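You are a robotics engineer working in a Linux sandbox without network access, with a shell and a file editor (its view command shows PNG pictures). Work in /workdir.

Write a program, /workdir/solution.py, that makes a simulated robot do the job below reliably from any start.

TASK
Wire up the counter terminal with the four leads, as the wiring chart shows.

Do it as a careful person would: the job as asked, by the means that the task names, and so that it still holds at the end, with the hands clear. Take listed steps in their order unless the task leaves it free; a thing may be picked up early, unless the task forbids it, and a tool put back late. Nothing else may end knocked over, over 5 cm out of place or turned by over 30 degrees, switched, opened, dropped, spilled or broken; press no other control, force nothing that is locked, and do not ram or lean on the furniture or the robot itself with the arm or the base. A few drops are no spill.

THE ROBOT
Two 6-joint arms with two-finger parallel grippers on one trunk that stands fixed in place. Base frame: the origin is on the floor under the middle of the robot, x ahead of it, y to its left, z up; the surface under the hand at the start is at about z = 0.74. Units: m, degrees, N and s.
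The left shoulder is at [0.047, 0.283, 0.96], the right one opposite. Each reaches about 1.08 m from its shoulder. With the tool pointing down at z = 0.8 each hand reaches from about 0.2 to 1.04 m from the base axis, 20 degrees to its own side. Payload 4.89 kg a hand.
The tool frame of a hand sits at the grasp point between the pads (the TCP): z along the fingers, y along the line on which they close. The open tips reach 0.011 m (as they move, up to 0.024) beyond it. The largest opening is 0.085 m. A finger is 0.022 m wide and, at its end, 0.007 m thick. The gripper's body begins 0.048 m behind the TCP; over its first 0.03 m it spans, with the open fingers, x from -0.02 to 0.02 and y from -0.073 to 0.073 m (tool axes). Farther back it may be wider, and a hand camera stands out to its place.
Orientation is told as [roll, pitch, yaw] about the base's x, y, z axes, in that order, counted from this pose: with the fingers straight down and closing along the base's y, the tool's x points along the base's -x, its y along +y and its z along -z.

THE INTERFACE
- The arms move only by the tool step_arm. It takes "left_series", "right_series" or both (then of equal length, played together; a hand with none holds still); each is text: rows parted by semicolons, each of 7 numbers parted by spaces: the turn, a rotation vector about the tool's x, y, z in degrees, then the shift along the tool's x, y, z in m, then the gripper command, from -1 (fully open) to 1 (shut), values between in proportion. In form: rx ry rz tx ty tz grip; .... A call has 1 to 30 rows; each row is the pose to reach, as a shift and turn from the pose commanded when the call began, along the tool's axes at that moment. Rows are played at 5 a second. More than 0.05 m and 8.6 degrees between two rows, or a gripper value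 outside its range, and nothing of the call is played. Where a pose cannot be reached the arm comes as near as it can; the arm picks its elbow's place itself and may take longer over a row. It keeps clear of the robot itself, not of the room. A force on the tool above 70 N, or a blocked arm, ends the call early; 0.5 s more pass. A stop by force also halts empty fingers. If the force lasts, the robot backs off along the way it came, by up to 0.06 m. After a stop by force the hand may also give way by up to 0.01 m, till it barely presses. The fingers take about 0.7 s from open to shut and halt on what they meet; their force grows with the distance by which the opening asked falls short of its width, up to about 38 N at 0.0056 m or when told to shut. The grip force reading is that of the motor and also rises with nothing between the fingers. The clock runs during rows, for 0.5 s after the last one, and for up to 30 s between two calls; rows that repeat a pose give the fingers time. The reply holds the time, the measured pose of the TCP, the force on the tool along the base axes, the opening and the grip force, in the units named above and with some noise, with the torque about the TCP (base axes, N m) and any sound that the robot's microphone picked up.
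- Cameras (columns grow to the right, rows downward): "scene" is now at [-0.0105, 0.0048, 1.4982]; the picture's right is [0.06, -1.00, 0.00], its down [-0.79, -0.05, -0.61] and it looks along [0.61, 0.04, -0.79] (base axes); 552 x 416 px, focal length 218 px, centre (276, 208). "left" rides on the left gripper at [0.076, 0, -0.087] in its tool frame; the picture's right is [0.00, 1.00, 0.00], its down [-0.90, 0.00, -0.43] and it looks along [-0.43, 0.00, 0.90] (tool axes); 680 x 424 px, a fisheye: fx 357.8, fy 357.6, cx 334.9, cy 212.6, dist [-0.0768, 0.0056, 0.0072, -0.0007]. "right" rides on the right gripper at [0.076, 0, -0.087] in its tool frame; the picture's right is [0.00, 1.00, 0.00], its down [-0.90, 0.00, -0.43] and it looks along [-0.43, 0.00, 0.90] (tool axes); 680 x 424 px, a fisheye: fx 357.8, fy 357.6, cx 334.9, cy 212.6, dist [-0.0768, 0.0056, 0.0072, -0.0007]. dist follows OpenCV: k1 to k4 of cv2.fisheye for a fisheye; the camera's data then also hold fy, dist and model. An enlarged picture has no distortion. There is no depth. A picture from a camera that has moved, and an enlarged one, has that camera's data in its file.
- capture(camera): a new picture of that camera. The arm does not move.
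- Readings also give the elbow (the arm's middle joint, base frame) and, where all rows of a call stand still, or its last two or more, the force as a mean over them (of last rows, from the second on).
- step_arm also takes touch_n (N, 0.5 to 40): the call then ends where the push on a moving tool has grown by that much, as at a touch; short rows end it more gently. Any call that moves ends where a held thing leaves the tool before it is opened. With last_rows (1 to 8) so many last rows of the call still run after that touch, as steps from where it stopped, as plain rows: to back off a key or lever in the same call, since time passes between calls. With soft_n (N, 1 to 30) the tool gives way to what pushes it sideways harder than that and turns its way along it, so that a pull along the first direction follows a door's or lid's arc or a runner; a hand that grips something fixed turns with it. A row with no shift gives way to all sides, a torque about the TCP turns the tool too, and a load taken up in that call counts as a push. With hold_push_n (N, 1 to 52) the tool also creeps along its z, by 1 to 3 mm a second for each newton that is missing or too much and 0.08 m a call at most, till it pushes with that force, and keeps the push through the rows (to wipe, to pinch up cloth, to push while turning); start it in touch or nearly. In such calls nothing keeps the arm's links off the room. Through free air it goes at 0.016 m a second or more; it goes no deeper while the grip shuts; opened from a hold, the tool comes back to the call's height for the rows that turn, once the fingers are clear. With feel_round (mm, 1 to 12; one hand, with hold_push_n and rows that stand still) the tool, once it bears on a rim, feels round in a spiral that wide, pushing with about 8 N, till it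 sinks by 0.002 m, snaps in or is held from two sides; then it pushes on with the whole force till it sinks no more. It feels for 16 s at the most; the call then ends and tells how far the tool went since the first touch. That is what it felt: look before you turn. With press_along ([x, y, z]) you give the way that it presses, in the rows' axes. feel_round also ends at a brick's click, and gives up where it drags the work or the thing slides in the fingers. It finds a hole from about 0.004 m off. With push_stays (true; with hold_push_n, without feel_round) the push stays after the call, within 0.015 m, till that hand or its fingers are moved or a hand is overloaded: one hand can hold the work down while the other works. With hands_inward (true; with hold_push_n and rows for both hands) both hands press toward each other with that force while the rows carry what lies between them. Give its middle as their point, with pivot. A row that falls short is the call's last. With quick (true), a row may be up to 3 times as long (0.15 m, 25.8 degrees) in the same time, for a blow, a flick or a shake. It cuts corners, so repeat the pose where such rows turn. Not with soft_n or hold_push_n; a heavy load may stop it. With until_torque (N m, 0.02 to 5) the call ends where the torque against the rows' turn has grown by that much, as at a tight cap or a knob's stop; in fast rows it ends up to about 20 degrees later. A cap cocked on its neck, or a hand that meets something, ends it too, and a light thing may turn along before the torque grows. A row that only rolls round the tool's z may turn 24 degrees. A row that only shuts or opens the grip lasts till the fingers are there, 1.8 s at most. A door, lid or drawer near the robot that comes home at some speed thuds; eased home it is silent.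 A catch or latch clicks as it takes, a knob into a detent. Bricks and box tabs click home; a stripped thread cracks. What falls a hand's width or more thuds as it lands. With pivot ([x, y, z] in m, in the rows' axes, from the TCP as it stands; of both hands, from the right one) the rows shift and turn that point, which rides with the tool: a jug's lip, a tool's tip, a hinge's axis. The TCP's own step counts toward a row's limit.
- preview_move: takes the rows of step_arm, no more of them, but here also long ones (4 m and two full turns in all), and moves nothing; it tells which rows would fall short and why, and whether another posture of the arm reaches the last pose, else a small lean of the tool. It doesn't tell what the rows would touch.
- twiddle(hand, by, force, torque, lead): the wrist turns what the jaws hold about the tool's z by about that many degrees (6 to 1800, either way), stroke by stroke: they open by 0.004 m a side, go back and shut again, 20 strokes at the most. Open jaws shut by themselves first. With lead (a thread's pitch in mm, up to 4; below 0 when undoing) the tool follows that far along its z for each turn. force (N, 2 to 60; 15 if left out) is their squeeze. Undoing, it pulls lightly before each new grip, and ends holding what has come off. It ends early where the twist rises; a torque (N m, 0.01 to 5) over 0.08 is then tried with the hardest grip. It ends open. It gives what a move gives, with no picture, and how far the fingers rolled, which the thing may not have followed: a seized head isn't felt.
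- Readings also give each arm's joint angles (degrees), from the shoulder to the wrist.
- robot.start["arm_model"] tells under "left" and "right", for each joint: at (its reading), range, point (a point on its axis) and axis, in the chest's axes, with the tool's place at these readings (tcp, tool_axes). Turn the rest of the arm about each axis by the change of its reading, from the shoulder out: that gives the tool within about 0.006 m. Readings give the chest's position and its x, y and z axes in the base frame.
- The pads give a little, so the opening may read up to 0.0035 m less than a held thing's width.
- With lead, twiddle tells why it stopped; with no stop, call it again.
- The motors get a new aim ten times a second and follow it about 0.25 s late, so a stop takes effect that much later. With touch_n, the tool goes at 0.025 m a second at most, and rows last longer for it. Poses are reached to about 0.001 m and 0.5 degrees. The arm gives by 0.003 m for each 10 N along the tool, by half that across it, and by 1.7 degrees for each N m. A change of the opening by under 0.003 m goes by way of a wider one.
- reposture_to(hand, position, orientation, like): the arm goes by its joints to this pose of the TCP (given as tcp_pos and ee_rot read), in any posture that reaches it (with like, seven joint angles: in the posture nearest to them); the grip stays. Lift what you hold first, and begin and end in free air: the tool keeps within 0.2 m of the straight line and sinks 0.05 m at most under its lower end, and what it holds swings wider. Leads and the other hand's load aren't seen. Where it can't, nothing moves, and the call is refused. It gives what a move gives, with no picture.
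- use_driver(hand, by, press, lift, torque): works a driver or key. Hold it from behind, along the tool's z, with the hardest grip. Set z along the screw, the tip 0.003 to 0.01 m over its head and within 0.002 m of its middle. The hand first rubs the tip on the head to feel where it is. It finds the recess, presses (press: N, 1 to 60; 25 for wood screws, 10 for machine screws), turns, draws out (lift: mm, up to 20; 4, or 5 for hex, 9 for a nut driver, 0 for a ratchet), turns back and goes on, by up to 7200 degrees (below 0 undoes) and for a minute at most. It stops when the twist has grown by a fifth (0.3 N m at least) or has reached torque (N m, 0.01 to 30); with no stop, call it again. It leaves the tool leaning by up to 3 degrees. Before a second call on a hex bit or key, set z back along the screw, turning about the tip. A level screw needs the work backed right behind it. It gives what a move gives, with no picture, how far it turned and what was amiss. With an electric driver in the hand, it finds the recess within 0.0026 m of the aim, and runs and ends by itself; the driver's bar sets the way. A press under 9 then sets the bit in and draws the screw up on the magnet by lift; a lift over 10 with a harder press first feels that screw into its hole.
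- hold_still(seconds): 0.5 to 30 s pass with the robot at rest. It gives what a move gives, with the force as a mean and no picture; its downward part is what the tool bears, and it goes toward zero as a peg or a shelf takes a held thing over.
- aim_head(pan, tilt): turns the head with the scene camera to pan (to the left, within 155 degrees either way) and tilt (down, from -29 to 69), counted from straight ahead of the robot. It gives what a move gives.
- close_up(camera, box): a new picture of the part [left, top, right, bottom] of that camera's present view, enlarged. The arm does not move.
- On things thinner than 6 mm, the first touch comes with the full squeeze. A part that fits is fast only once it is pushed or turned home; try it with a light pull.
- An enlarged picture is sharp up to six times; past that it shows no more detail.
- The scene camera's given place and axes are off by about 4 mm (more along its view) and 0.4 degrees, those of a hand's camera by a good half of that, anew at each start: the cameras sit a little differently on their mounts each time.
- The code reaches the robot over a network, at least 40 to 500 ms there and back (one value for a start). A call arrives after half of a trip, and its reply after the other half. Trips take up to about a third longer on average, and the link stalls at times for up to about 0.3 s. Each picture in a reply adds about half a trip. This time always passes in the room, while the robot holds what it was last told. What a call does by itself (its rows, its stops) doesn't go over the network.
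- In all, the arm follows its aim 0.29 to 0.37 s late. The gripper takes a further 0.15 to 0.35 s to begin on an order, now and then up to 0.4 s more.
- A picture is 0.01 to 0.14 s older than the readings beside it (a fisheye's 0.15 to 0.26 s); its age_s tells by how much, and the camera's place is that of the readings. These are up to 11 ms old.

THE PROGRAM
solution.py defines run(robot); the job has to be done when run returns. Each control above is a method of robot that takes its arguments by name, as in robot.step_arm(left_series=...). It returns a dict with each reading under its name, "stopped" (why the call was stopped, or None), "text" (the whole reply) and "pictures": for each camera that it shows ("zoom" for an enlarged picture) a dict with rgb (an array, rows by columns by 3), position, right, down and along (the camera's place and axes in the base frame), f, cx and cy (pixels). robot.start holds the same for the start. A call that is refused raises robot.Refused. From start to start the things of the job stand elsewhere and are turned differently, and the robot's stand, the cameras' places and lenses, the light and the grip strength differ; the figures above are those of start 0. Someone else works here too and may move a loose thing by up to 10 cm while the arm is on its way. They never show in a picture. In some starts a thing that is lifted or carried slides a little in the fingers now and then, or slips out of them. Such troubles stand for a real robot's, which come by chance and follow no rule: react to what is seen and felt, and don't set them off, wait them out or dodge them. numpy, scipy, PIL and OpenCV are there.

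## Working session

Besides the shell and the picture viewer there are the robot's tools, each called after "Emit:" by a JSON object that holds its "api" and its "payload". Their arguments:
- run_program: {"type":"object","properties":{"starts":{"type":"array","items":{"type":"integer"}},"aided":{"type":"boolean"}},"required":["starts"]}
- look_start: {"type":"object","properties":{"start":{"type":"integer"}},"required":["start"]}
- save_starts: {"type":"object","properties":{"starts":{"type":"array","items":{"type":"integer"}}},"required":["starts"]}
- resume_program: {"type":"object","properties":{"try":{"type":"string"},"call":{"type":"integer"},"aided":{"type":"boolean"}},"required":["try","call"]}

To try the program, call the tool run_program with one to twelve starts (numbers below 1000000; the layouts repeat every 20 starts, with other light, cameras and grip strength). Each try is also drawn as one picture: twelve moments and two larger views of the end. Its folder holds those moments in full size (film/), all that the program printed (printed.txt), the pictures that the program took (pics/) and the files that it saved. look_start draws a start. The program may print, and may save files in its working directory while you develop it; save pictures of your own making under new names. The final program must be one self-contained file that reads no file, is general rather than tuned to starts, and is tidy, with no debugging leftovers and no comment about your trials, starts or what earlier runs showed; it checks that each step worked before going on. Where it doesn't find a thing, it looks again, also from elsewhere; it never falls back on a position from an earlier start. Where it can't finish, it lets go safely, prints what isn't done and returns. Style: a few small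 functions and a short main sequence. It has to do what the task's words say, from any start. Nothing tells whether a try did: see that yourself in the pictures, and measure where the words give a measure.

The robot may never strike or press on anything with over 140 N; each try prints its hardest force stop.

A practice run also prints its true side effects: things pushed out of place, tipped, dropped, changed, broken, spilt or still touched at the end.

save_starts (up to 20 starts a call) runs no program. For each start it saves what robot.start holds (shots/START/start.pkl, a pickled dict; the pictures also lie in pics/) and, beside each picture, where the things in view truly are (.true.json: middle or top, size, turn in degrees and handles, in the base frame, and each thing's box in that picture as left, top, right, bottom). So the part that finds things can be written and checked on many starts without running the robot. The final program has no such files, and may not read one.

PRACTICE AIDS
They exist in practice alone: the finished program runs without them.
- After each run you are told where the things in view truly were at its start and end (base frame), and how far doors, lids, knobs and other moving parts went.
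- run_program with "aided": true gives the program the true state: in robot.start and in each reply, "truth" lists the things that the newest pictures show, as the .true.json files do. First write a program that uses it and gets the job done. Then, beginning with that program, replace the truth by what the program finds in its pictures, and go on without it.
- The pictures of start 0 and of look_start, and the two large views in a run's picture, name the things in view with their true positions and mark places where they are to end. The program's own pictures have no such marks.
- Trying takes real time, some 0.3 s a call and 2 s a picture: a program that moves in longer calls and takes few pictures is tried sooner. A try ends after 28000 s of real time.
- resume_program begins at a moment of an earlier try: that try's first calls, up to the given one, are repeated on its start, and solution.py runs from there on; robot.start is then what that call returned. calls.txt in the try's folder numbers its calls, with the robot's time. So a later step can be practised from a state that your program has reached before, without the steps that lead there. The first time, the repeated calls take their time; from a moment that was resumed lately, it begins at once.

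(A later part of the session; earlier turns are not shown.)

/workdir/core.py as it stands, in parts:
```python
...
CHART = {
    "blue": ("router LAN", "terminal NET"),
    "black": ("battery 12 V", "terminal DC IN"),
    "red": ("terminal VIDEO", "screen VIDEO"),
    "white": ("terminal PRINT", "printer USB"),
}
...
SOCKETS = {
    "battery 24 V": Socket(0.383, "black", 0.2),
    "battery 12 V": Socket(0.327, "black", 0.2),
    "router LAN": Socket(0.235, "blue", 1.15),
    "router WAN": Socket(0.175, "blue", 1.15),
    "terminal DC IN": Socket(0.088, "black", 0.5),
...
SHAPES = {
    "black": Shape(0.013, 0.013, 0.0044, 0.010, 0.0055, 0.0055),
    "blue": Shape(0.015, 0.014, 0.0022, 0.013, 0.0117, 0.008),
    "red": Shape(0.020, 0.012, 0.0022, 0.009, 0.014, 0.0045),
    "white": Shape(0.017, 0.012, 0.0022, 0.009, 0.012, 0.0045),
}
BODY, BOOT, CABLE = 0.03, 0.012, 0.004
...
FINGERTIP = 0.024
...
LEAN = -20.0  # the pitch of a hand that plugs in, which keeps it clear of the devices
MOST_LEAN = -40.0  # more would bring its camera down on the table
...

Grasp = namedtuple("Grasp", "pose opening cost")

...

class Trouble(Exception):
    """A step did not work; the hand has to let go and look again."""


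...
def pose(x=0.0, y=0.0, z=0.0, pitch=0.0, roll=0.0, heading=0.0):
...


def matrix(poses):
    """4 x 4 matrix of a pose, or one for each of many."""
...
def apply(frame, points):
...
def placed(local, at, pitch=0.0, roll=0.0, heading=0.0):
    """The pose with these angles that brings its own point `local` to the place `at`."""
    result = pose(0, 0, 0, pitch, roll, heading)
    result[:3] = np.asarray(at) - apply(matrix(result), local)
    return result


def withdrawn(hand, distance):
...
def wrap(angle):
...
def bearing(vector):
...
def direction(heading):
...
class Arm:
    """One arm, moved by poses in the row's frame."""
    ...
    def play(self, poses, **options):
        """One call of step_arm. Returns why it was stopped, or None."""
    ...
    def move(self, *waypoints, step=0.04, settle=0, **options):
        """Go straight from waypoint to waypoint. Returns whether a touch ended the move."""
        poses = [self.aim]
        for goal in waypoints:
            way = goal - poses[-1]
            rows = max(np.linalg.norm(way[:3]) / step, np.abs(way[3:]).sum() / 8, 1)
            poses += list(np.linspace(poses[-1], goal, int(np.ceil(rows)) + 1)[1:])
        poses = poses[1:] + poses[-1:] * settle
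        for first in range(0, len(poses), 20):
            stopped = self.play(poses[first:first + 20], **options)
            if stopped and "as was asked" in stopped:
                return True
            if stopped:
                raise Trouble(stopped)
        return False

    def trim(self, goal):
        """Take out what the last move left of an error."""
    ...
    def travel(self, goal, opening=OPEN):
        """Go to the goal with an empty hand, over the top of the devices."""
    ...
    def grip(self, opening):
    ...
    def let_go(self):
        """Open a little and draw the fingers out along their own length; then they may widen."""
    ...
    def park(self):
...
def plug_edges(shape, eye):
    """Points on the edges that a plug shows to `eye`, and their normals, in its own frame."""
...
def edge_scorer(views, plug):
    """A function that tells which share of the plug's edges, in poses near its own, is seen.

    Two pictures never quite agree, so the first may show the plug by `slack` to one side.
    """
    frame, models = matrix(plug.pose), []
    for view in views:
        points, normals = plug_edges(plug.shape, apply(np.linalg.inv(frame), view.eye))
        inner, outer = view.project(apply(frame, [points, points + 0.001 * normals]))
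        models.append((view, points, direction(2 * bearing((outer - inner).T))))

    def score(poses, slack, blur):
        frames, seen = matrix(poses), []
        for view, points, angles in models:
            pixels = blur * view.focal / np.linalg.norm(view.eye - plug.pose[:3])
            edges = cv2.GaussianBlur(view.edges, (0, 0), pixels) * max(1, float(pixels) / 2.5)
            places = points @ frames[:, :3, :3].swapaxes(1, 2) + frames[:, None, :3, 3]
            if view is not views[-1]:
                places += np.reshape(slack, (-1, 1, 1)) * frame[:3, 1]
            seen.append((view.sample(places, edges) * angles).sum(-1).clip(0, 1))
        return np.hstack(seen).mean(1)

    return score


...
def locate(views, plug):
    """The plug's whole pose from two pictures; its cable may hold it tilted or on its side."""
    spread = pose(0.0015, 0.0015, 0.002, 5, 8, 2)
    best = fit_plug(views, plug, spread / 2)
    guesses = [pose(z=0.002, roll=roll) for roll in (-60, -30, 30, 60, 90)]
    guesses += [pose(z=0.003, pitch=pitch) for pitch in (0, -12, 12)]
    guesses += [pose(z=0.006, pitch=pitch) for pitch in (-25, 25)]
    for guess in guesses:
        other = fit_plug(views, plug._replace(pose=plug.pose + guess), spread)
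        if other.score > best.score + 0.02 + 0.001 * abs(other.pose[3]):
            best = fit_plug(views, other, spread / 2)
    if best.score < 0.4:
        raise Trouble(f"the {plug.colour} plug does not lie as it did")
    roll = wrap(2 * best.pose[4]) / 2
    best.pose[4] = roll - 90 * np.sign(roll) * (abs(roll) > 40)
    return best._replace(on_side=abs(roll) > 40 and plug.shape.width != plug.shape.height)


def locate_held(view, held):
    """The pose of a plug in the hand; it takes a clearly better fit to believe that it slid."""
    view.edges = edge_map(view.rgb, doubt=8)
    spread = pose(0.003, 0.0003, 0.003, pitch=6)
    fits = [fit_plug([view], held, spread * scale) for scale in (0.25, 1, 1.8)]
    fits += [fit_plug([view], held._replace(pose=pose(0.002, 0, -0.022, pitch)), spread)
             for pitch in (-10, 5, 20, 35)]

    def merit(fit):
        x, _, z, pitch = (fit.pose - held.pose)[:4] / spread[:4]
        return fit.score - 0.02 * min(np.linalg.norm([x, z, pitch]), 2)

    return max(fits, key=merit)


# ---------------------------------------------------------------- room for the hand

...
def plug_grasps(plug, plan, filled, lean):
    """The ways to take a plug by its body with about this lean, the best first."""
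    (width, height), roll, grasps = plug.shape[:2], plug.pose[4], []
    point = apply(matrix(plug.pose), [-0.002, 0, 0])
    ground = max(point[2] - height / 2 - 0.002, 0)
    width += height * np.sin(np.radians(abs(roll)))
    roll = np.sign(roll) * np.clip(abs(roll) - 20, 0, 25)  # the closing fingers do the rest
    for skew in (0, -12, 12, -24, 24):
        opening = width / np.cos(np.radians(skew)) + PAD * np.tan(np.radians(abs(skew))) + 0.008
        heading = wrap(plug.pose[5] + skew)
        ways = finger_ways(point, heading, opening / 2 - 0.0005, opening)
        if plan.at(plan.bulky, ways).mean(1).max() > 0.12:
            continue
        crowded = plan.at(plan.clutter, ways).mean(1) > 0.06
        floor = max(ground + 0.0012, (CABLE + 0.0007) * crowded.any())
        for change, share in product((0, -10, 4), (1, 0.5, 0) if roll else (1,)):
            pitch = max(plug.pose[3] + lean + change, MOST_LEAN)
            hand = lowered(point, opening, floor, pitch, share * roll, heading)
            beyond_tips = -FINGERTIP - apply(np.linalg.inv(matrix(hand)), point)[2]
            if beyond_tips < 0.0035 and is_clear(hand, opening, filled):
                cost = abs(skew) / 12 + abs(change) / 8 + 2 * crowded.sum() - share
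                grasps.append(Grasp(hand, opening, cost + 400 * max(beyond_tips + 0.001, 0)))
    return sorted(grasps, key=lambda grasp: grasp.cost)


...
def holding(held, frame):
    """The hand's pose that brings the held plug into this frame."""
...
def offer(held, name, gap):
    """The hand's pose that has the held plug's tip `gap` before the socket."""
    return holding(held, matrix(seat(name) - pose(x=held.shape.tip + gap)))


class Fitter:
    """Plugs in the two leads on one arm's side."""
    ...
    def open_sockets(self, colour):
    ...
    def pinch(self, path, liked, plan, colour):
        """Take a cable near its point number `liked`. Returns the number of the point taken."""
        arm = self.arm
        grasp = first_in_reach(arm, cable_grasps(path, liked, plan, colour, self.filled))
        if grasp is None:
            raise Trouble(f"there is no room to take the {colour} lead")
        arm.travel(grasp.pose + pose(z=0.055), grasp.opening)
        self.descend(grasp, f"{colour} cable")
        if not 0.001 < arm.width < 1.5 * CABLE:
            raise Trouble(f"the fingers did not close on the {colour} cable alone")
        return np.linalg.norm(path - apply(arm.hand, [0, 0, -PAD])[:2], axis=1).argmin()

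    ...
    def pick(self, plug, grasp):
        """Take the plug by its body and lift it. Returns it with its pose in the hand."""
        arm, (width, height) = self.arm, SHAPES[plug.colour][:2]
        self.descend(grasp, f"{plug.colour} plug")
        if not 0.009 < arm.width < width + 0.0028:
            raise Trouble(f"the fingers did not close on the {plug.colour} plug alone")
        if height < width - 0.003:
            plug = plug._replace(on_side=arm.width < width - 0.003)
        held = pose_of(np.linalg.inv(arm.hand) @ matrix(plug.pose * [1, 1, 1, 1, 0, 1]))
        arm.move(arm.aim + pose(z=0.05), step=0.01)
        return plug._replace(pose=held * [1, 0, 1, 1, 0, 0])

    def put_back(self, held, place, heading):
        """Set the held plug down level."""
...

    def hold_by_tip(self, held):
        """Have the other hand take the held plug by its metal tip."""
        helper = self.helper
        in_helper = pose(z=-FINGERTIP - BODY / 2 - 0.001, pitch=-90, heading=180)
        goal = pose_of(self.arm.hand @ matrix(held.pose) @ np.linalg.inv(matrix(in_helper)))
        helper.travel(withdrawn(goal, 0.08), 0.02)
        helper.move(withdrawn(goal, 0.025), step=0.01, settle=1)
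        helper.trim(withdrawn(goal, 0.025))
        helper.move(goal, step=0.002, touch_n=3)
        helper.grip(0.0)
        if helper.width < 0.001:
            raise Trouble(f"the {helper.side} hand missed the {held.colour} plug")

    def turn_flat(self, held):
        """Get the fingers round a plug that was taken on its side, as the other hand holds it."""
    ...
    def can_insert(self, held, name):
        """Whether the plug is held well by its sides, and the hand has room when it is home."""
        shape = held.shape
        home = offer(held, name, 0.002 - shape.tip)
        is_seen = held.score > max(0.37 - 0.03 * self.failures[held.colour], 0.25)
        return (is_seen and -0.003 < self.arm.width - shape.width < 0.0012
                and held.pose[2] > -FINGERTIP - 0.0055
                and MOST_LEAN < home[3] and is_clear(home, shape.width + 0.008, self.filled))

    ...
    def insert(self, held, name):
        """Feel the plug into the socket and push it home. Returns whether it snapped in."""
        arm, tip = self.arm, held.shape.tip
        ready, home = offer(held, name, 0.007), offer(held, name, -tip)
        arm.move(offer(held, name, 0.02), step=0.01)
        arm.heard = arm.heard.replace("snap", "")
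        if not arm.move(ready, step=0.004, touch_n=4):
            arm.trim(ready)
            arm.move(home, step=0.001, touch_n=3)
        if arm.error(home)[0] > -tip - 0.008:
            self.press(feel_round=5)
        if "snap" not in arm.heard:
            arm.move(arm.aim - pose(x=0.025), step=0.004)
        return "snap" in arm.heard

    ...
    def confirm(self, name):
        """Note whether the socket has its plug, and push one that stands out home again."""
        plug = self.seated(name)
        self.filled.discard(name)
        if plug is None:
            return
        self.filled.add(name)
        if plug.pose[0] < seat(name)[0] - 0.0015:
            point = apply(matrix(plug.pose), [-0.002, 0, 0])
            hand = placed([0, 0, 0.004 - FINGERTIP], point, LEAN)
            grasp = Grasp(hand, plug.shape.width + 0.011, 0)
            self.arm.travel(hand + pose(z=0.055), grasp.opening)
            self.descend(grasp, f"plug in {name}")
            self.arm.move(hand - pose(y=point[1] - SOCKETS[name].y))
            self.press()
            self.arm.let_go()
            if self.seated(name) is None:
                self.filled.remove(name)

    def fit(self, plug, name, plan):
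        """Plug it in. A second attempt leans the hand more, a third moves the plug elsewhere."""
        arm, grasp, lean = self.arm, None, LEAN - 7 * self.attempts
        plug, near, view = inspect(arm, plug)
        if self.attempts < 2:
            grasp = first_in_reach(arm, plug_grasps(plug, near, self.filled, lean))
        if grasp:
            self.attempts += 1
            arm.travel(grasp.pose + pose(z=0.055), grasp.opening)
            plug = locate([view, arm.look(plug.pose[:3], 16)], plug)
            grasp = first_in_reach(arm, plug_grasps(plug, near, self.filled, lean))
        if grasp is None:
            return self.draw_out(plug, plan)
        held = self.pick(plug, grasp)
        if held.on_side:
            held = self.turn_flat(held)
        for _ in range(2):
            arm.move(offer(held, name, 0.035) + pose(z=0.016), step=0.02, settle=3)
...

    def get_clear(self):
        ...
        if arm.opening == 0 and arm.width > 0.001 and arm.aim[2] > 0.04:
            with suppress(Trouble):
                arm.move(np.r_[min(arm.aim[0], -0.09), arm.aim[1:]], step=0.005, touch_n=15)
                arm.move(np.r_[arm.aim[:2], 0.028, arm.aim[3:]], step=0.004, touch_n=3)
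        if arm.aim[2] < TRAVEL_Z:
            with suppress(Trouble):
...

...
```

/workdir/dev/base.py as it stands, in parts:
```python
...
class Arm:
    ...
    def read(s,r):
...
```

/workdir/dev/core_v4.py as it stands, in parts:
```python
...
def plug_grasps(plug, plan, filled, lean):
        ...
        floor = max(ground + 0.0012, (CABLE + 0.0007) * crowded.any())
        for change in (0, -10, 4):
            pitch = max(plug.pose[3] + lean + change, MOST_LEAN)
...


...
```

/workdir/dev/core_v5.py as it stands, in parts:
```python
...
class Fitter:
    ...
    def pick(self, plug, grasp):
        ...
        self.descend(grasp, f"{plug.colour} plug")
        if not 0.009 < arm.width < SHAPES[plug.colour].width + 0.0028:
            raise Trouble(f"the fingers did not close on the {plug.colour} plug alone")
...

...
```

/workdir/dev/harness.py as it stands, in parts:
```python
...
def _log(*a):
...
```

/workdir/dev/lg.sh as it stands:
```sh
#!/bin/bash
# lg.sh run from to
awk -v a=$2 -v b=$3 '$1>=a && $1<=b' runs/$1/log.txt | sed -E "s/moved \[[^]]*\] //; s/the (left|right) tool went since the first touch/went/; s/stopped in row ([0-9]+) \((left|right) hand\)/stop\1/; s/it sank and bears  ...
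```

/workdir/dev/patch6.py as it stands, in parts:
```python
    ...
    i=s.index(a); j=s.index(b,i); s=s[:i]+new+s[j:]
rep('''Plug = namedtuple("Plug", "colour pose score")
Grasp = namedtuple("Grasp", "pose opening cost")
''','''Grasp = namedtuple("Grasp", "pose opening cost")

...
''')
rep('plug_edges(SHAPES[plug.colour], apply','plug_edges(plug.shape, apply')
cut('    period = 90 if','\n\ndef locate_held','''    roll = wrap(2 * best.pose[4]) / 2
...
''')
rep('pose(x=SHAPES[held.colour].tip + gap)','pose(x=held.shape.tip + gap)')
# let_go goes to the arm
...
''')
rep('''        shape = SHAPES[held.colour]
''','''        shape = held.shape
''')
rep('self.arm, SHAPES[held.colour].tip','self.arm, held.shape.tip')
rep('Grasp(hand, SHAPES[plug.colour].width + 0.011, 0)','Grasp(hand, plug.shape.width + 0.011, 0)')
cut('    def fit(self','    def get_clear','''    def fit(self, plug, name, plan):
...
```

```bash
cd /workdir && grep -n "def turn_flat" -A 22 core.py && cat > dev/stress_side.py <<'E'


# ---- stress: lay every flat-sided plug on its side once
_done = {}; _shots = []; _low = [9, 9]
def _joints(arm):
    m = arm.robot.start['arm_model'][arm.side]; q = np.array(arm.reply[arm.side + '_joint angles']) - m['at']
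    T = np.eye(4); P = []
    for p, a, d in zip(np.array(m['point']), np.array(m['axis']), q):
        P.append(apply(T, p)); R = np.eye(4); R[:3, :3] = Rotation.from_rotvec(a * d, degrees=True).as_matrix(); R[:3, 3] = p - R[:3, :3] @ p; T = T @ R
    C = np.eye(4); C[:3, :3] = np.array(arm.reply['chest axes']).T; C[:3, 3] = arm.reply['chest position']
    return apply(arm.frame @ C, np.array(P))
_pick0, _grip0 = Fitter.pick, Arm.grip
def _pick(self, plug, grasp):
    held = _pick0(self, plug, grasp); key = (plug.colour, len(self.open_sockets(plug.colour)))
    if plug.colour != 'black' and key not in _done and not held.on_side:
        _done[key] = 1
        held = self.turn_flat(held)
        self.put_back(held, plug.pose, grasp.pose[5])
        self.attempts = 0
        raise Trouble('injected')
    return held
def _grip(self, opening):
    _grip0(self, opening)
    if opening == 0 and self.aim[2] > 0.1:
        _log('  JOINTS', self.side, self.reply[self.side + '_joint angles'], (_joints(self)[4:] * 1000).round().astype(int).tolist())
        if len(_shots) < 24:
            _shots.append(1); cv2.imwrite('ho%02d.png' % len(_shots), self.robot.capture(camera='scene')['pictures']['scene']['rgb'][..., ::-1])
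Fitter.pick, Arm.grip = _pick, _grip
E
cat core.py dev/stress_side.py dev/harness.py > solution.py && python3 -c "import ast;ast.parse(open('solution.py').read())"
```

```text
935:    def turn_flat(self, held):
936-        """Get the fingers round a plug that was taken on its side, as the other hand holds it."""
937-        arm, middle = self.arm, np.mean([SOCKETS[name].y for name in CHART[held.colour]])
938-        meeting = matrix(pose(-0.17, middle, 0.14, pitch=-22, heading=-105 * arm.sign))
939-        plugs = meeting @ matrix([pose(roll=roll * arm.sign) for roll in range(-45, 46, 15)])
940-        arm.move(holding(held, plugs[0]), step=0.02, settle=3)
941-        held = self.measure_held(held)
942-        arm.move(holding(held, plugs[0]), settle=1)
943-        arm.trim(holding(held, plugs[0]))
944-        try:
945-            self.hold_by_tip(held)
946-            arm.grip(0.032)
947-            held = Plug(held.colour, pose(0.004, 0, -0.0195, pitch=-LEAN), held.score)
948-            arm.move(*[holding(held, plug) for plug in plugs], settle=2)
949-            arm.grip(0.0)
950-        finally:
951-            self.helper.let_go()
952-            self.helper.park()
953-        return held
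954-
955-    def measure_held(self, held):
956-        """See how the plug sits between the fingers now."""
957-        view = self.arm.look(apply(self.arm.hand, held.pose[:3]), 13)
```

Emit:
{"api": "run_program", "payload": {"starts": [510,515,507,512], "aided": true}}

```text
start 510: the program ran to its end; ended at 1299 s after 669 calls; force stops 0; side effects: none; picture: runs/022_start510/film.png
truly, at the start (base frame, m): black power lead middle [0.546, 0.076, 0.742]; black power plug middle [0.548, -0.067, 0.746], turned -169.0 degrees; black power plug middle [0.595, -0.058, 0.746], turned -169.0 degrees; blue network lead middle [0.804, 0.138, 0.742]; blue network plug middle [0.772, 0.015, 0.747], turned 162.0 degrees; blue network plug middle [0.817, 0.0, 0.747], turned 162.0 degrees; red video lead middle [0.644, -0.329, 0.745]; red video plug middle [0.696, -0.206, 0.746], turned -35.0 degrees; red video plug middle [0.735, -0.234, 0.746], turned -34.0 degrees; white printer lead middle [0.609, -0.319, 0.742]; white printer plug middle [0.534, -0.193, 0.746], turned 17.0 degrees; white printer plug middle [0.579, -0.174, 0.746], turned 21.0 degrees
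truly, at the end (base frame, m): black power lead middle [0.686, 0.108, 0.76]; black power plug middle [0.813, -0.012, 0.781], turned -90.0 degrees; black power plug middle [0.813, 0.227, 0.781], turned -90.0 degrees; blue network lead middle [0.704, 0.033, 0.771]; blue network plug middle [0.815, -0.056, 0.78], turned -90.0 degrees; blue network plug middle [0.815, 0.135, 0.781], turned 90.0 degrees; red video lead middle [0.694, -0.199, 0.757]; red video plug middle [0.813, -0.1, 0.78], turned -89.0 degrees; red video plug middle [0.813, -0.3, 0.781], turned -90.0 degrees; white printer lead middle [0.763, -0.336, 0.761]; white printer plug middle [0.813, -0.188, 0.78], turned -88.0 degrees; white printer plug middle [0.813, -0.435, 0.782], turned -90.0 degrees

start 515: the program ran to its end; ended at 1997 s after 823 calls; force stops 0; side effects: none; picture: runs/022_start515/film.png
truly, at the start (base frame, m): black power lead middle [0.587, 0.261, 0.742]; black power plug middle [0.601, 0.119, 0.746], turned -165.0 degrees; black power plug middle [0.648, 0.132, 0.746], turned -165.0 degrees; blue network lead middle [0.741, 0.391, 0.742]; blue network plug middle [0.676, 0.273, 0.747], turned 162.0 degrees; blue network plug middle [0.722, 0.258, 0.747], turned 162.0 degrees; red video lead middle [0.722, -0.191, 0.742]; red video plug middle [0.761, -0.064, 0.746], turned -28.0 degrees; red video plug middle [0.803, -0.086, 0.746], turned -28.0 degrees; white printer lead middle [0.729, -0.054, 0.743]; white printer plug middle [0.711, 0.077, 0.746], turned 21.0 degrees; white printer plug middle [0.756, 0.095, 0.746], turned 21.0 degrees
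truly, at the end (base frame, m): black power lead middle [0.687, 0.308, 0.76]; black power plug middle [0.813, 0.188, 0.781], turned -90.0 degrees; black power plug middle [0.813, 0.427, 0.781], turned -90.0 degrees; blue network lead middle [0.693, 0.239, 0.758]; blue network plug middle [0.815, 0.144, 0.78], turned -90.0 degrees; blue network plug middle [0.815, 0.335, 0.78], turned -90.0 degrees; red video lead middle [0.73, -0.01, 0.768]; red video plug middle [0.813, -0.1, 0.781], turned 90.0 degrees; red video plug middle [0.813, 0.099, 0.78], turned -88.0 degrees; white printer lead middle [0.758, -0.109, 0.765]; white printer plug middle [0.799, -0.032, 0.746], turned -175.0 degrees; white printer plug middle [0.813, -0.235, 0.78], turned -90.0 degrees; camera head middle [0.545, -0.735, 0.764], turned -90.0 degrees

start 507: the program ran to its end; ended at 1136 s after 590 calls; force stops 0; side effects: none; picture: runs/022_start507/film.png
truly, at the start (base frame, m): black power lead middle [0.438, 0.132, 0.742]; black power plug middle [0.489, -0.001, 0.746], turned -149.0 degrees; black power plug middle [0.531, 0.024, 0.746], turned -149.0 degrees; blue network lead middle [0.573, 0.207, 0.742]; blue network plug middle [0.591, 0.074, 0.747], turned -162.0 degrees; blue network plug middle [0.637, 0.089, 0.747], turned -162.0 degrees; red video lead middle [0.535, -0.282, 0.742]; red video plug middle [0.555, -0.15, 0.746], turned -19.0 degrees; red video plug middle [0.601, -0.166, 0.746], turned -19.0 degrees; white printer lead middle [0.411, -0.285, 0.742]; white printer plug middle [0.432, -0.139, 0.746], turned -17.0 degrees; white printer plug middle [0.478, -0.153, 0.746], turned -17.0 degrees; wiring chart middle [0.937, -0.029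, 0.873], turned -87.0 degrees
truly, at the end (base frame, m): black power lead middle [0.586, 0.108, 0.761]; black power plug middle [0.713, -0.012, 0.781], turned -90.0 degrees; black power plug middle [0.713, 0.227, 0.781], turned -90.0 degrees; blue network lead middle [0.592, 0.039, 0.758]; blue network plug middle [0.715, -0.056, 0.78], turned -90.0 degrees; blue network plug middle [0.715, 0.135, 0.781], turned -90.0 degrees; red video lead middle [0.594, -0.199, 0.758]; red video plug middle [0.713, -0.101, 0.78], turned -88.0 degrees; red video plug middle [0.713, -0.3, 0.781], turned -91.0 degrees; white printer lead middle [0.659, -0.337, 0.761]; white printer plug middle [0.713, -0.189, 0.78], turned -88.0 degrees; white printer plug middle [0.713, -0.435, 0.781], turned -90.0 degrees

start 512: the program ran to its end; ended at 1669 s after 860 calls; force stops 0; side effects: none; picture: runs/022_start512/film.png
truly, at the start (base frame, m): black power lead middle [0.54, 0.327, 0.743]; black power plug middle [0.499, 0.185, 0.746], turned 170.0 degrees; black power plug middle [0.538, 0.192, 0.746], turned 169.0 degrees; blue network lead middle [0.607, 0.264, 0.742]; blue network plug middle [0.622, 0.132, 0.747], turned -167.0 degrees; blue network plug middle [0.669, 0.144, 0.747], turned -162.0 degrees; red video lead middle [0.589, -0.083, 0.742]; red video plug middle [0.562, 0.047, 0.746], turned 2.0 degrees; red video plug middle [0.61, 0.048, 0.746], turned 1.0 degrees; white printer lead middle [0.502, -0.148, 0.742]; white printer plug middle [0.476, -0.002, 0.746], turned 1.0 degrees; white printer plug middle [0.524, -0.002, 0.746], turned 1.0 degrees
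truly, at the end (base frame, m): black power lead middle [0.586, 0.308, 0.76]; black power plug middle [0.713, 0.188, 0.781], turned -91.0 degrees; black power plug middle [0.713, 0.427, 0.781], turned -90.0 degrees; blue network lead middle [0.593, 0.239, 0.757]; blue network plug middle [0.715, 0.144, 0.78], turned -91.0 degrees; blue network plug middle [0.715, 0.335, 0.781], turned -90.0 degrees; red video lead middle [0.574, 0.184, 0.755]; red video plug middle [0.713, 0.101, 0.78], turned -92.0 degrees; red video plug middle [0.57, 0.104, 0.752], turned -112.0 degrees; white printer lead middle [0.674, -0.14, 0.757]; white printer plug middle [0.713, 0.011, 0.78], turned -88.0 degrees; white printer plug middle [0.713, -0.235, 0.782], turned -90.0 degrees; camera head middle [0.445, -0.735, 0.764], turned -90.0 degrees; parcel guide middle [0.585, -0.735, 0.749], turned -90.0 degrees
```

```bash
cd /workdir && python3 dev/sm.py 022
```

```text
022_start507 Lbla32 Lbla48 Lwhi67 Lwhi82 |blu101 TURN PUT_ !injected. |blu141 |blu166 TURN PUT_ !injected. |blu211 |bla237 |bla265 |red295 TURN PUT_ !injected. |red337 |red364 TURN PUT_ !injected. |red407 |whi432 TURN PUT_ !injected. |whi474 |whi499 TURN PUT_ !injected. |whi542 
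   => RESULT 8 real 923 cpu 86 t1136
022_start510 Lbla32 Lbla46 Lblu60 Lblu76 Lblu90 Lwhi109 Lwhi126 |blu144 TURN PUT_ !injected. |blu189 |blu216 TURN PUT_ !injected. |blu260 TURN |bla311 |bla342 |red373 TURN PUT_ !injected. |red415 |red442 TURN PUT_ !injected. |red483 |whi510 TURN PUT_ !injected. |whi551 |whi576 TURN PUT_ !injected. |whi621 
   => RESULT 8 real 1043 cpu 94 t1299
022_start512 Lbla33 Lbla47 Lblu60 Lblu73 Lwhi91 Lwhi105 |blu122 TURN PUT_ !injected. |blu165 |blu191 DRAW |blu208 TURN PUT_ !injected. |blu251 |bla280 |bla310 |red336 TURN PUT_ !injected. |red379 |red406 TURN PUT_ !injected. |red448 DRAW |red466 !not red plug alone. |red481 !not red plug alone. |red496 DRAW |red514 !not red plug alone. |whi530 TURN PUT_ !injected. |whi573 |whi602 TURN PUT_ !injected. |whi647 |red676 !not red plug alone. |red692 PUT_ |red715 DRAW |red738 !not red plug alone. |red760 !not red plug alone. |red781 DRAW NOTHOME812 NOTHOME833 NOTHOME854 !Not done: red lead is not in screen VIDEO. 
   => RESULT 7 real 1278 cpu 134 t1669
022_start515 Lbla33 Lbla46 Lred62 Lred77 |blu95 TURN PUT_ !injected. |blu137 |blu163 TURN PUT_ !injected. |blu205 |bla230 |bla259 |whi285 TURN PUT_ !injected. |whi323 DRAW |whi339 |whi364 TURN PUT_ !injected. |whi403 |red427 TURN PUT_ !injected. |red469 |red494 TURN PUT_ !injected. |red540 TURN !left hand missed red plug. |red581 !not red plug alone. |red599 DRAW !no room red lead. |red606 !not red plug alone. |red624 !not red plug alone. |red639 DRAW POP651 NOTHOME659 NOTHOME661 |whi665 |red691 TURN POP704 NOTHOME743 |whi747 DRAW !no room white lead. |whi752 DRAW !no room white lead. |whi757 DRAW !no room white lead. |whi764 DRAW !no room white lead. |whi773 DRAW !no room white lead. |whi782 DRAW !no room white lead. |whi787 DRAW !no room white lead. |whi792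 DRAW !no room white lead. NOTHOME813 !Giving up: row 1 steps farther than a row can !Not done: white lead is not in terminal PRINT 
   => RESULT 6 real 1539 cpu 128 t1996
```

```bash
cd /workdir && python3 mont.py v/a.png 3 0.85 runs/022_start510/ho01.png runs/022_start510/ho02.png runs/022_start510/ho12.png runs/022_start512/ho01.png runs/022_start512/ho02.png runs/022_start512/ho06.png; grep -h JOINTS runs/022_*/log.txt | awk 'NR%9==1' | cut -c20-170; tail -12 runs/022_start515/log.txt | cut -c1-260
```

```text
 right [9.4, 39.4, 0.0, 122.6, 207.5, 32.2, 5.2] [[-285, -250, 175], [-306, -125, 175], [-213, -24, 209]]
 right [-32.9, 16.2, 0.0, 143.3, 162.6, 29.4, -135.0] [[-451, -454, 261], [-382, -347, 261], [-249, -330, 217]]
 left [22.6, 53.2, 0.0, 89.4, 198.7, 42.7, 19.0] [[-239, 291, 163], [-287, 174, 163], [-212, 63, 208]]
 left [-22.6, 22.2, 0.0, 144.0, 186.2, 31.7, -115.5] [[-432, 411, 232], [-384, 294, 232], [-248, 259, 217]]
 left [17.7, 43.0, 0.0, 115.1, 211.3, 38.9, 14.7] [[-256, 181, 167], [-295, 60, 167], [-214, -48, 209]]
 right [-2.0, 36.4, 0.0, 122.1, 202.1, 42.7, -86.3] [[-374, -527, 197], [-370, -400, 197], [-248, -331, 217]]
 814  1974    . ['hardest press of base, trunk or arm so far: 78 N', 'stops so far: 2'] [0.3, -0.9, 1.0] [0.2 -334.1 168.8] 0.0849
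 815  1974   fit seated [147] white [-15.3 -335.0 40.4 -0.9 0.0 0.1] moved [-0.3 -0.0 0.4 -0.9] sc 0.78  err [0.3 -0.2 0.9 -0.9 0.0 0.0] h12
 815  1974   home printer USB True
 816  1980    . ['hardest press of base, trunk or arm so far: 78 N', 'stops so far: 2'] [0.4, -0.8, -0.5] [-409.3 -619.9 361.4] 0.0849
 817  1982    . ['hardest press of base, trunk or arm so far: 78 N', 'stops so far: 2'] [0.5, 0.1, 0.0] [-409.0 421.5 357.6] 0.0848
 818  1987    . ['hardest press of base, trunk or arm so far: 78 N', 'stops so far: 2'] [0.4, -0.5, 0.1] [-117.1 -21.4 307.1] 0.0849
 818  1987 !! Giving up: row 1 steps farther than a row can; nothing moved.
 819  1990    . ['hardest press of base, trunk or arm so far: 78 N', 'stops so far: 2'] [0.5, 0.2, -0.2] [-409.1 421.6 357.6] 0.0848
 820  1995    . ['hardest press of base, trunk or arm so far: 78 N', 'stops so far: 2'] [-0.5, 0.5, 1.3] [-409.9 -620.1 359.2] 0.0849
 821  1996    . ['hardest press of base, trunk or arm so far: 78 N', 'stops so far: 2'] [0.1, 0.1, -0.5] [-409.8 -620.1 359.2] 0.0849
 821  1996 !! Not done: the white lead is not in terminal PRINT.
 822  1996 RESULT 6 real 1539 cpu 128
```

View /workdir/v/a.png

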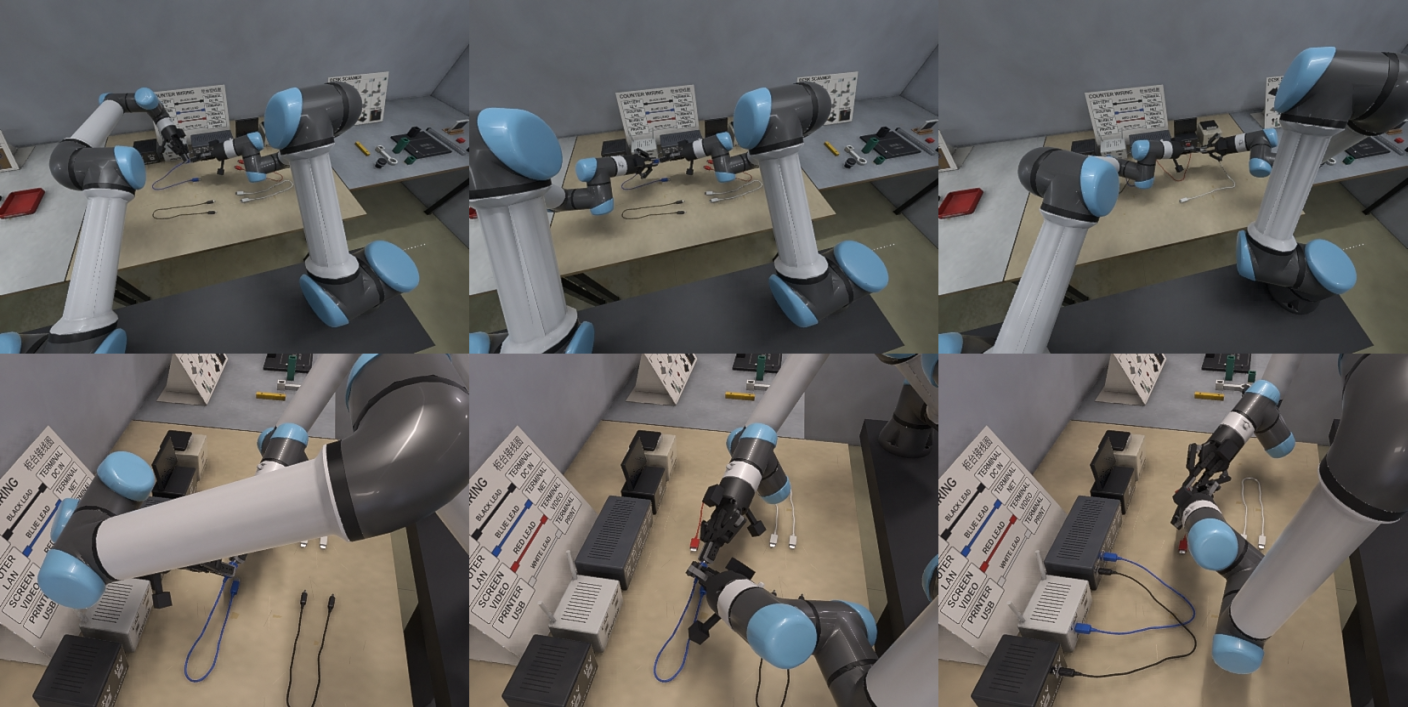

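```bash
cd /workdir && grep -c "hardest press" runs/02[0-2]*/log.txt runs/01[3-6]*/log.txt | grep -v ":0"; grep -n -m3 -E "hardest press|stops so far" runs/022_start515/log.txt | cut -c1-330; sed -i -E "s/'hardest press of base, trunk or arm so far: 78 N', 'stops so far: 2'/HP/" runs/022_start515/log.txt;  dev/lg.sh 022_start515 538 582 230
```

```text
runs/022_start515/log.txt:171
236: 574  1438    . ['the right wrist leant on something, up to 35 N', 'hardest press of base, trunk or arm so far: 35 N'] [-0.4, 0.7, 0.6] [-150.2 -116.2 73.9] 0.0118
237: 575  1440    . ['the right wrist leant on something, up to 79 N', 'hardest press of base, trunk or arm so far: 78 N', 'stops so far: 1', 'stopped in row 3 (right hand): the arm was blocked (hand on something outside)'] [1.1, 0.4, -1.3] [-149.4 -115.3 75.0] 0.0118
238: 576  1442    . ['the right wrist leant on something, up to 47 N', 'hardest press of base, trunk or arm so far: 78 N', 'stops so far: 1'] [-0.8, 0.2, 0.1] [-148.4 -114.9 75.3] 0.0199
 540 1352 search 80 [(red, [-248 -176 6 -80], 0.94)]
 540 1352 CHOOSE red [-248 -176 6 0 0 -80] screen VIDEO {red: 1, white: 0}
 542 1357 fit inspect [81] red [-247.2 -175.7 6.3 0 0 -77.8] sc 0.78 err [-0.2 -0.2 -5.2 0 0 1.2] h23
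 543 1357 grasp 14 ([-246.1 -166.8 26 -20 0 -101.8], 0.04, 1.0)
 547 1366 fit locate [81, 82] red [-247.9 -175.9 10.8 -1.9 -28 -77.3] sc 0.87 SIDE err [-0.9 -0.4 -0.7 -1.9 -28 1.7] h23
 548 1366 grasp 45 ([-244.3 -167 29.5 -21.9 -8 -101.3], 0.041, 1.0)
 552 1380 . [] [2.4, 1.0, 3.1] [-244.7 -166 30.1] 0.0118
 552 1380 shut 0.0118 [-244.7 -166 30.1 -21.9 -7.8 -101.3]
 553 1382 TURN_FLAT
 557 1394 fit measure_held [83] red [8.2 -0.2 -25 22.7 0 0] sc 0.50 SIDE err [6.6 -0.3 -4.6 71.9 -50.8 -179.9] h37 prior [0.8 -0.2 -1.4 64.8]
 561 1402 HOLD_BY_TIP
 567 1419 JOINTS left [3.3, 42.0, 0.0, 111.0, 190.3, 28.1, -4.4] [[-309, 286, 186], [-316, 159, 186], [-214, 65, 209]]
 568 1419 shut 0.0001 [-180.7 -62.3 155.6 -60.3 -40.8 -54.9]
 572 1432 !! Trying again: the left hand missed the red plug.
 574 1438 . [the right wrist leant on something, up to 35 N, hardest press of base, trunk or arm so far: 35 N] [-0.4, 0.7, 0.6] [-150.2 -116.2 73.9] 0.0118
 575 1440 . [the right wrist leant on something, up to 79 N, hardest press of base, trunk or arm so far: 78 N, stops so far: 1, stop3: the arm was blocked (hand on something outside)] [1.1, 0.4, -1.3] [-149.4 -115.3 75] 0.0118
 576 1442 . [the right wrist leant on something, up to 47 N, hardest press of base, trunk or arm so far: 78 N, stops so far: 1] [-0.8, 0.2, 0.1] [-148.4 -114.9 75.3] 0.0199
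 577 1443 . [the right wrist leant on something, up to 60 N, HP, stop2: the arm was blocked (hand on something outside)] [0.4, -0.2, -0.7] [-147.1 -114.7 75.5] 0.0199
 578 1445 . [the right wrist leant on something, up to 12 N, HP] [-0.4, 1.2, -0.4] [-146.6 -114.7 148.1] 0.0199
 579 1450 . [HP] [-0.1, 0.9, 0.7] [-100.4 -167.4 253.2] 0.0854
 580 1454 . [HP] [-0.3, 0.7, 0.5] [-80.6 -190.1 299.7] 0.0854
 581 1454 search 84 [(red, [-111 -88 6 40], 0.96)]
 581 1454 CHOOSE red [-111 -88 6 0 0 40] screen VIDEO {red: 2, white: 0}
 582 1459 . [HP] [-1.0, -0.8, 0.8] [-53.8 -88.8 135.1] 0.0854
```

```bash
cd /workdir && dev/lg.sh 022_start512 448 800 150 | grep -E "locate|shut|DRAW|!!" | grep -v -E "white|JOINTS" | head -34; echo; dev/lg.sh 022_start515 583 720 150 | grep -E "locate|shut|DRAW|!!|pop|dragged" | cut -c1-150 | head -24
```

```text
 450 894 DRAW_OUT
 458 908 shut 0.0024 [-85.4 -54.6 24.8 -0 0.1 27.3]
 472 932 fit locate [67, 68] red [-114 -51.8 10.8 -0.5 36.7 16.6] sc 0.85 err [-0.6 -0.3 -0.1 -0.5 36.7 0.6] h22
 476 942 shut 0.0232 [-123.2 -57.1 33.1 -20.5 8.2 16.6]
 476 942 !! Trying again: the fingers did not close on the red plug alone.
 487 959 fit locate [70, 71] red [-113.8 -51.6 10.8 -0.2 36.4 15.8] sc 0.85 err [-0.3 -0 -0 -0.2 36.4 -0.2] h22
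 491 969 shut 0.0235 [-125.5 -54.5 29.8 -27.2 0.1 15.7]
 491 969 !! Trying again: the fingers did not close on the red plug alone.
 498 981 DRAW_OUT
 506 995 shut 0.0024 [-155.9 -60.5 24 0 -0.2 1.4]
 520 1017 fit locate [75, 76] red [-131.8 -38.2 11 0.2 39.2 1.2] sc 0.86 err [-0.4 -0.3 0.1 0.2 39.2 0.2] h22
 525 1028 shut 0.0231 [-142.8 -42.7 32.1 -19.6 9.9 1.1]
 525 1028 !! Trying again: the fingers did not close on the red plug alone.
 542 1059 shut 0.0169 [-310.9 -111.5 28 -27.3 0.2 85.1]
 556 1085 shut 0.0169 [-179.4 -174.8 155.3 -59.9 -40.5 -54.3]
 561 1095 shut 0.0121 [-178.1 -228.2 147.5 -49.7 -40.9 84.3]
 569 1115 !! Trying again: injected.
 586 1146 shut 0.0168 [-350.8 -118.8 26.3 -19.5 0.1 93.7]
 616 1200 shut 0.0169 [-306.2 -82.7 28.2 -18.8 0 147.4]
 628 1224 shut 0.012 [-179.9 -175.1 155.6 -60.2 -40.9 -54.3]
 633 1234 shut 0.0122 [-178.8 -228.8 147.4 -49.3 -40.9 85]
 642 1256 !! Trying again: injected.
 659 1290 shut 0.0172 [-313.1 -81.9 27 -19 0 146.9]
 682 1329 fit locate [96, 97] red [-131.5 -38.8 10.4 -0.5 39 1.8] sc 0.85 err [-0.1 0.1 -0.4 -0.5 39 -0.1] h22
 687 1340 shut 0.0233 [-141.6 -43 34.7 -20.4 9.5 1.7]
 687 1340 !! Trying again: the fingers did not close on the red plug alone.
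 698 1356 fit locate [99, 100] red [-131.6 -39.1 11.1 -0.4 39.6 1.5] sc 0.86 err [-0.2 -0.2 0.3 -0.4 39.6 0.5] h22
 703 1367 shut 0.0227 [-142.5 -39.6 29.5 -27.2 -0 1.4]
 717 1392 DRAW_OUT
 724 1404 shut 0.0022 [-174.3 -39.6 24.7 0 0.1 -9.7]
 744 1442 fit locate [109, 110] red [-152.9 -31.2 10.5 -0.1 34.4 -16.1] sc 0.87 err [-0.4 0.1 -0.3 -0.1 34.4 -0.1] h21
 749 1453 shut 0.0232 [-162.8 -31.6 31.8 -20 7.1 -16.4]
 749 1453 !! Trying again: the fingers did not close on the red plug alone.
 766 1484 fit locate [115, 116] red [-153 -32 10.5 -0.1 33.8 -15.9] sc 0.88 err [0.4 -0.7 -0.4 -0.1 33.8 0.1] h21

 587 1465 fit locate [85, 86] red [-111.6 -91.2 11.1 0.3 -34.1 36.4] sc 0.90 err [1.9 1.6 1.5 0.3 -34.1 -179.6] h21
 592 1478 shut 0.024 [-124.4 -94.5 32.5 -26.6 -7.1 24.3]
 592 1478 !! Trying again: the fingers did not close on the red plug alone.
 601 1497 DRAW_OUT
 601 1497 !! Trying again: there is no room to take the red lead.
 612 1518 fit locate [92, 93] red [-110.9 -89.9 10.8 0.1 -34.6 34] sc 0.89 err [1.7 1.8 1.3 0.1 -34.6 180] h21
 617 1531 shut 0.0238 [-121.6 -91.6 32.3 -20 -7.3 21.8]
 617 1531 !! Trying again: the fingers did not close on the red plug alone.
 630 1557 fit locate [96, 97] red [-109.6 -88.1 11.5 1.2 -36 34.9] sc 0.79 err [1.9 1.6 1 1.2 -36 -179.1] h21
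 634 1569 shut 0.0239 [-122.9 -90.6 32.7 -26.1 -7.9 22.7]
 634 1569 !! Trying again: the fingers did not close on the red plug alone.
 641 1583 DRAW_OUT
 649 1600 shut 0.0027 [-144.6 -113.9 27.5 -0.1 0.1 3.3]
 651 1605 . [heard: pop, HP] [-0.1, 0.4, -0.6] [-164.2 -183.8 57.4] 0.0027
 654 1612 dragged (array([-0. , -0.1]), 0.03)
 671 1644 fit locate [105, 106] white [-53.4 -121.1 6.9 0.6 0.4 52.1] sc 0.91 err [0 -0.4 1.4 0.6 0.4 0.1] h12
 676 1658 shut 0.0165 [-58.9 -129 27 -18.9 0 51.9]
 697 1699 fit locate [110, 111] red [-104.5 -88.6 11.8 0.4 37.9 42.2] sc 0.72 SIDE err [2.9 2.3 0.3 0.4 37.9 -179.8] h23
 702 1712 shut 0.0122 [-109.3 -100 32.6 -19.4 18 29.9]
 704 1720 . [heard: pop, HP] [0.9, 0.1, -0.5] [-150.4 -111.9 149.5] 0.0122
 715 1744 shut 0.0043 [-178.2 -64.4 155.7 -60.3 -41.2 -54.8]
 720 1756 shut 0.0203 [-177.1 -116.8 147.9 -49.9 -40.5 84.4]
```

```bash
cd /workdir && for r in 022_start512 022_start515; do awk '$1>=440' runs/$r/log.txt | grep " search " | awk '{printf "%s:%s ", $1,$4}'; echo; done
```

```text
448:64 466:66 481:69 496:72 514:74 530:77 573:81 602:86 647:90 676:95 692:98 715:103 738:108 760:114 781:120 
469:71 494:76 540:80 581:84 599:88 606:91 624:95 639:98 665:104 691:109 747:119 752:121 757:123 764:126 773:130 782:134 787:136 792:138 
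```

```bash
cd /workdir && cp core.py dev/core_v6.py && cat > dev/patch7.py <<'E'
s=open('dev/core_v6.py').read()
def rep(a,b,n=1):
    global s
    assert s.count(a)==n,(a,s.count(a))
    s=s.replace(a,b)
def cut(a,b,new=''):
    global s
    i=s.index(a); j=s.index(b,i); s=s[:i]+new+s[j:]
cut('Grasp = namedtuple','\n\nclass Trouble','''Plug = namedtuple("Plug", "colour pose score")
Grasp = namedtuple("Grasp", "pose opening cost")
''')
rep('plug_edges(plug.shape, apply','plug_edges(SHAPES[plug.colour], apply')
cut('    roll = wrap(2 * best.pose[4]) / 2','\n\ndef locate_held','''    is_round = plug.colour == "black"
    best.pose[4] = 0 if is_round else wrap(2 * best.pose[4]) / 2
    return best
''')
rep('''# ---------------------------------------------------------------- room''','''def corner_roll(plug):
    """The roll at which level fingers would jam on two opposite edges of the plug."""
    shape = SHAPES[plug.colour]
    return bearing(np.array([shape.width, shape.height]) - 2 * shape.rounding)


def is_on_side(plug):
    return abs(plug.pose[4]) > corner_roll(plug) - 2


# ---------------------------------------------------------------- room''')
cut('    (width, height), roll, grasps =','    for skew in (0, -12','''    shape, tilt, grasps = SHAPES[plug.colour], abs(plug.pose[4]), []
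    if is_on_side(plug):
        askew, lean = max(tilt, corner_roll(plug) + 20), lean - LEAN
    else:
        askew = min(tilt, corner_roll(plug) - 20)  # the closing fingers set so much straight
    roll = np.sign(plug.pose[4]) * (tilt - askew)
    core = np.array([shape.width, shape.height]) - 2 * shape.rounding
    width, height = direction([askew, 90 - tilt]) @ core + 2 * shape.rounding
    point = apply(matrix(plug.pose), [-0.002, 0, 0])
    ground = max(point[2] - height / 2 - 0.002, 0)
''')
rep('''        for change, share in product((0, -10, 4), (1, 0.5, 0) if roll else (1,)):''','''        for change in (0, -10, 4):''')
rep('pitch, share * roll, heading)','pitch, roll, heading)')
rep(' + 2 * crowded.sum() - share',' + 2 * crowded.sum()')
rep('pose(x=held.shape.tip + gap)','pose(x=SHAPES[held.colour].tip + gap)')
rep('''        shape = held.shape
''','''        shape = SHAPES[held.colour]
''')
rep('self.arm, held.shape.tip','self.arm, SHAPES[held.colour].tip')
rep('Grasp(hand, plug.shape.width + 0.011, 0)','Grasp(hand, SHAPES[plug.colour].width + 0.011, 0)')
rep('self.arm.width - shape.width < 0.0012','self.arm.width - shape.width < 0.55 * shape.rounding')
rep('''        arm, (width, height) = self.arm, SHAPES[plug.colour][:2]
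''','''        arm = self.arm
''')
rep('arm.width < width + 0.0028','arm.width < SHAPES[plug.colour].width + 0.0028')
cut('        if height < width - 0.003:','        held = pose_of')
cut('    def hold_by_tip','    def measure_held','''    def holds_on_side(self, plug):
        """Whether the fingers have the plug's broad faces; the opening tells, where it can."""
        shape = SHAPES[plug.colour]
        if shape.width - shape.height < 0.003:
            return is_on_side(plug)
        return self.arm.width < shape.width - 0.003

    def hold_by_tip(self, held):
        """Have the other hand take the held plug by its metal tip."""
        helper = self.helper
        by_tip = held._replace(pose=pose(z=-FINGERTIP - BODY / 2 - 0.001, pitch=-90, heading=180))
        goal = holding(by_tip, self.arm.hand @ matrix(held.pose))
        helper.travel(withdrawn(goal, 0.08), 0.02)
        helper.move(withdrawn(goal, 0.025), step=0.01, settle=1)
        helper.trim(withdrawn(goal, 0.025))
        helper.move(goal, step=0.002, touch_n=3)
        helper.grip(0.0)
        if helper.width < 0.001:
            raise Trouble(f"the {helper.side} hand missed the {held.colour} plug")

    def turn_flat(self, held, roll):
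        """Get the fingers round to the narrow faces of a plug that lay with this roll."""
        arm, middle = self.arm, np.mean([SOCKETS[name].y for name in CHART[held.colour]])
        meeting = matrix(pose(-0.2, middle, 0.13, pitch=-22, heading=-105 * arm.sign))
        turns = np.copysign(45, roll) * np.linspace(-1, 1, 7)
        frames = meeting @ matrix([pose(roll=turn) for turn in turns])
        flat = held._replace(pose=pose(0.004, 0, -0.0195, pitch=-LEAN))
        arm.move(holding(held, frames[0]), step=0.02, settle=3)
        arm.trim(holding(held, frames[0]))
        try:
            self.hold_by_tip(held)
            arm.grip(0.032)
            arm.move(*[holding(flat, frame) for frame in frames], settle=2)
        finally:
            arm.grip(0.0)
            self.helper.let_go()
            self.helper.park()
        return flat

''')
rep('''        if held.on_side:
            held = self.turn_flat(held)
''','''        if self.holds_on_side(plug):
            held = self.turn_flat(held, plug.pose[4])
''')
cut('''        poses = [self.aim]
        for goal in waypoints:''','''            if stopped and "as was''','''        waypoints += waypoints[-1:] * settle
        while waypoints:
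            poses = [self.aim]
            for goal in waypoints:
                way = goal - poses[-1]
                rows = max(np.linalg.norm(way[:3]) / step, np.abs(way[3:]).sum() / 8, 1)
                poses += list(np.linspace(poses[-1], goal, int(np.ceil(rows)) + 1)[1:])
            stopped, waypoints = self.play(poses[1:21], **options), poses[21:]
''')
rep('''            with suppress(Trouble):
                arm.move(np.r_[min(arm.aim[0], -0.09), arm.aim[1:]], step=0.005, touch_n=15)
                arm.move(np.r_[arm.aim[:2], 0.028, arm.aim[3:]], step=0.004, touch_n=3)
''','''            x, y, z, pitch, _, heading = arm.aim
            level = pose(min(x, -0.09), y, z, max(pitch, MOST_LEAN), 0, heading)
            with suppress(Trouble):
                arm.move(level, step=0.005, touch_n=15)
                arm.move(level - pose(z=z - 0.028), step=0.004, touch_n=3)
''')
open('core.py','w').write(s)
E
python3 dev/patch7.py && python3 -c "import core" && awk 'length>100' core.py; grep -n "on_side\|\.shape\b" core.py | grep -v "rgb\|tone\|poses.shape\|boot\|ridge\|total\|match\|best.shape\|paths\|grey"
cat > dev/stress_side.py <<'E'


# ---- stress: lay every flat-sided plug on its side once (second plugs only if SECOND)
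_done = {}; _rng = np.random.default_rng(); _miss = [0]
_pick0, _tip0 = Fitter.pick, Fitter.hold_by_tip
def _pick(self, plug, grasp):
    held = _pick0(self, plug, grasp); key = (plug.colour, len(self.open_sockets(plug.colour)))
    if plug.colour != 'black' and key not in _done and not self.holds_on_side(plug):
        _done[key] = 1
        held = self.turn_flat(held, _rng.choice([-1, 1]))
        self.put_back(held, plug.pose, grasp.pose[5])
        self.attempts = 0
        raise Trouble('injected')
    return held
def _tip(self, held):
    _miss[0] += 1
    if _miss[0] in (1, 5):
        held = held._replace(pose=held.pose + pose(x=0.015))
    _tip0(self, held)
Fitter.pick, Fitter.hold_by_tip = _pick, _tip
E
cat core.py dev/stress_side.py dev/harness.py > solution.py; python3 dev/vw.py 6 0.38 022_start512 56n 60n 64n 74n 022_start515 71n 76n 80n 84n 98n 104n 119n 2>&1 | tail -1
```

```text
642:def is_on_side(plug):
689:    if is_on_side(plug):
927:    def holds_on_side(self, plug):
931:            return is_on_side(plug)
1042:        if self.holds_on_side(plug):
```

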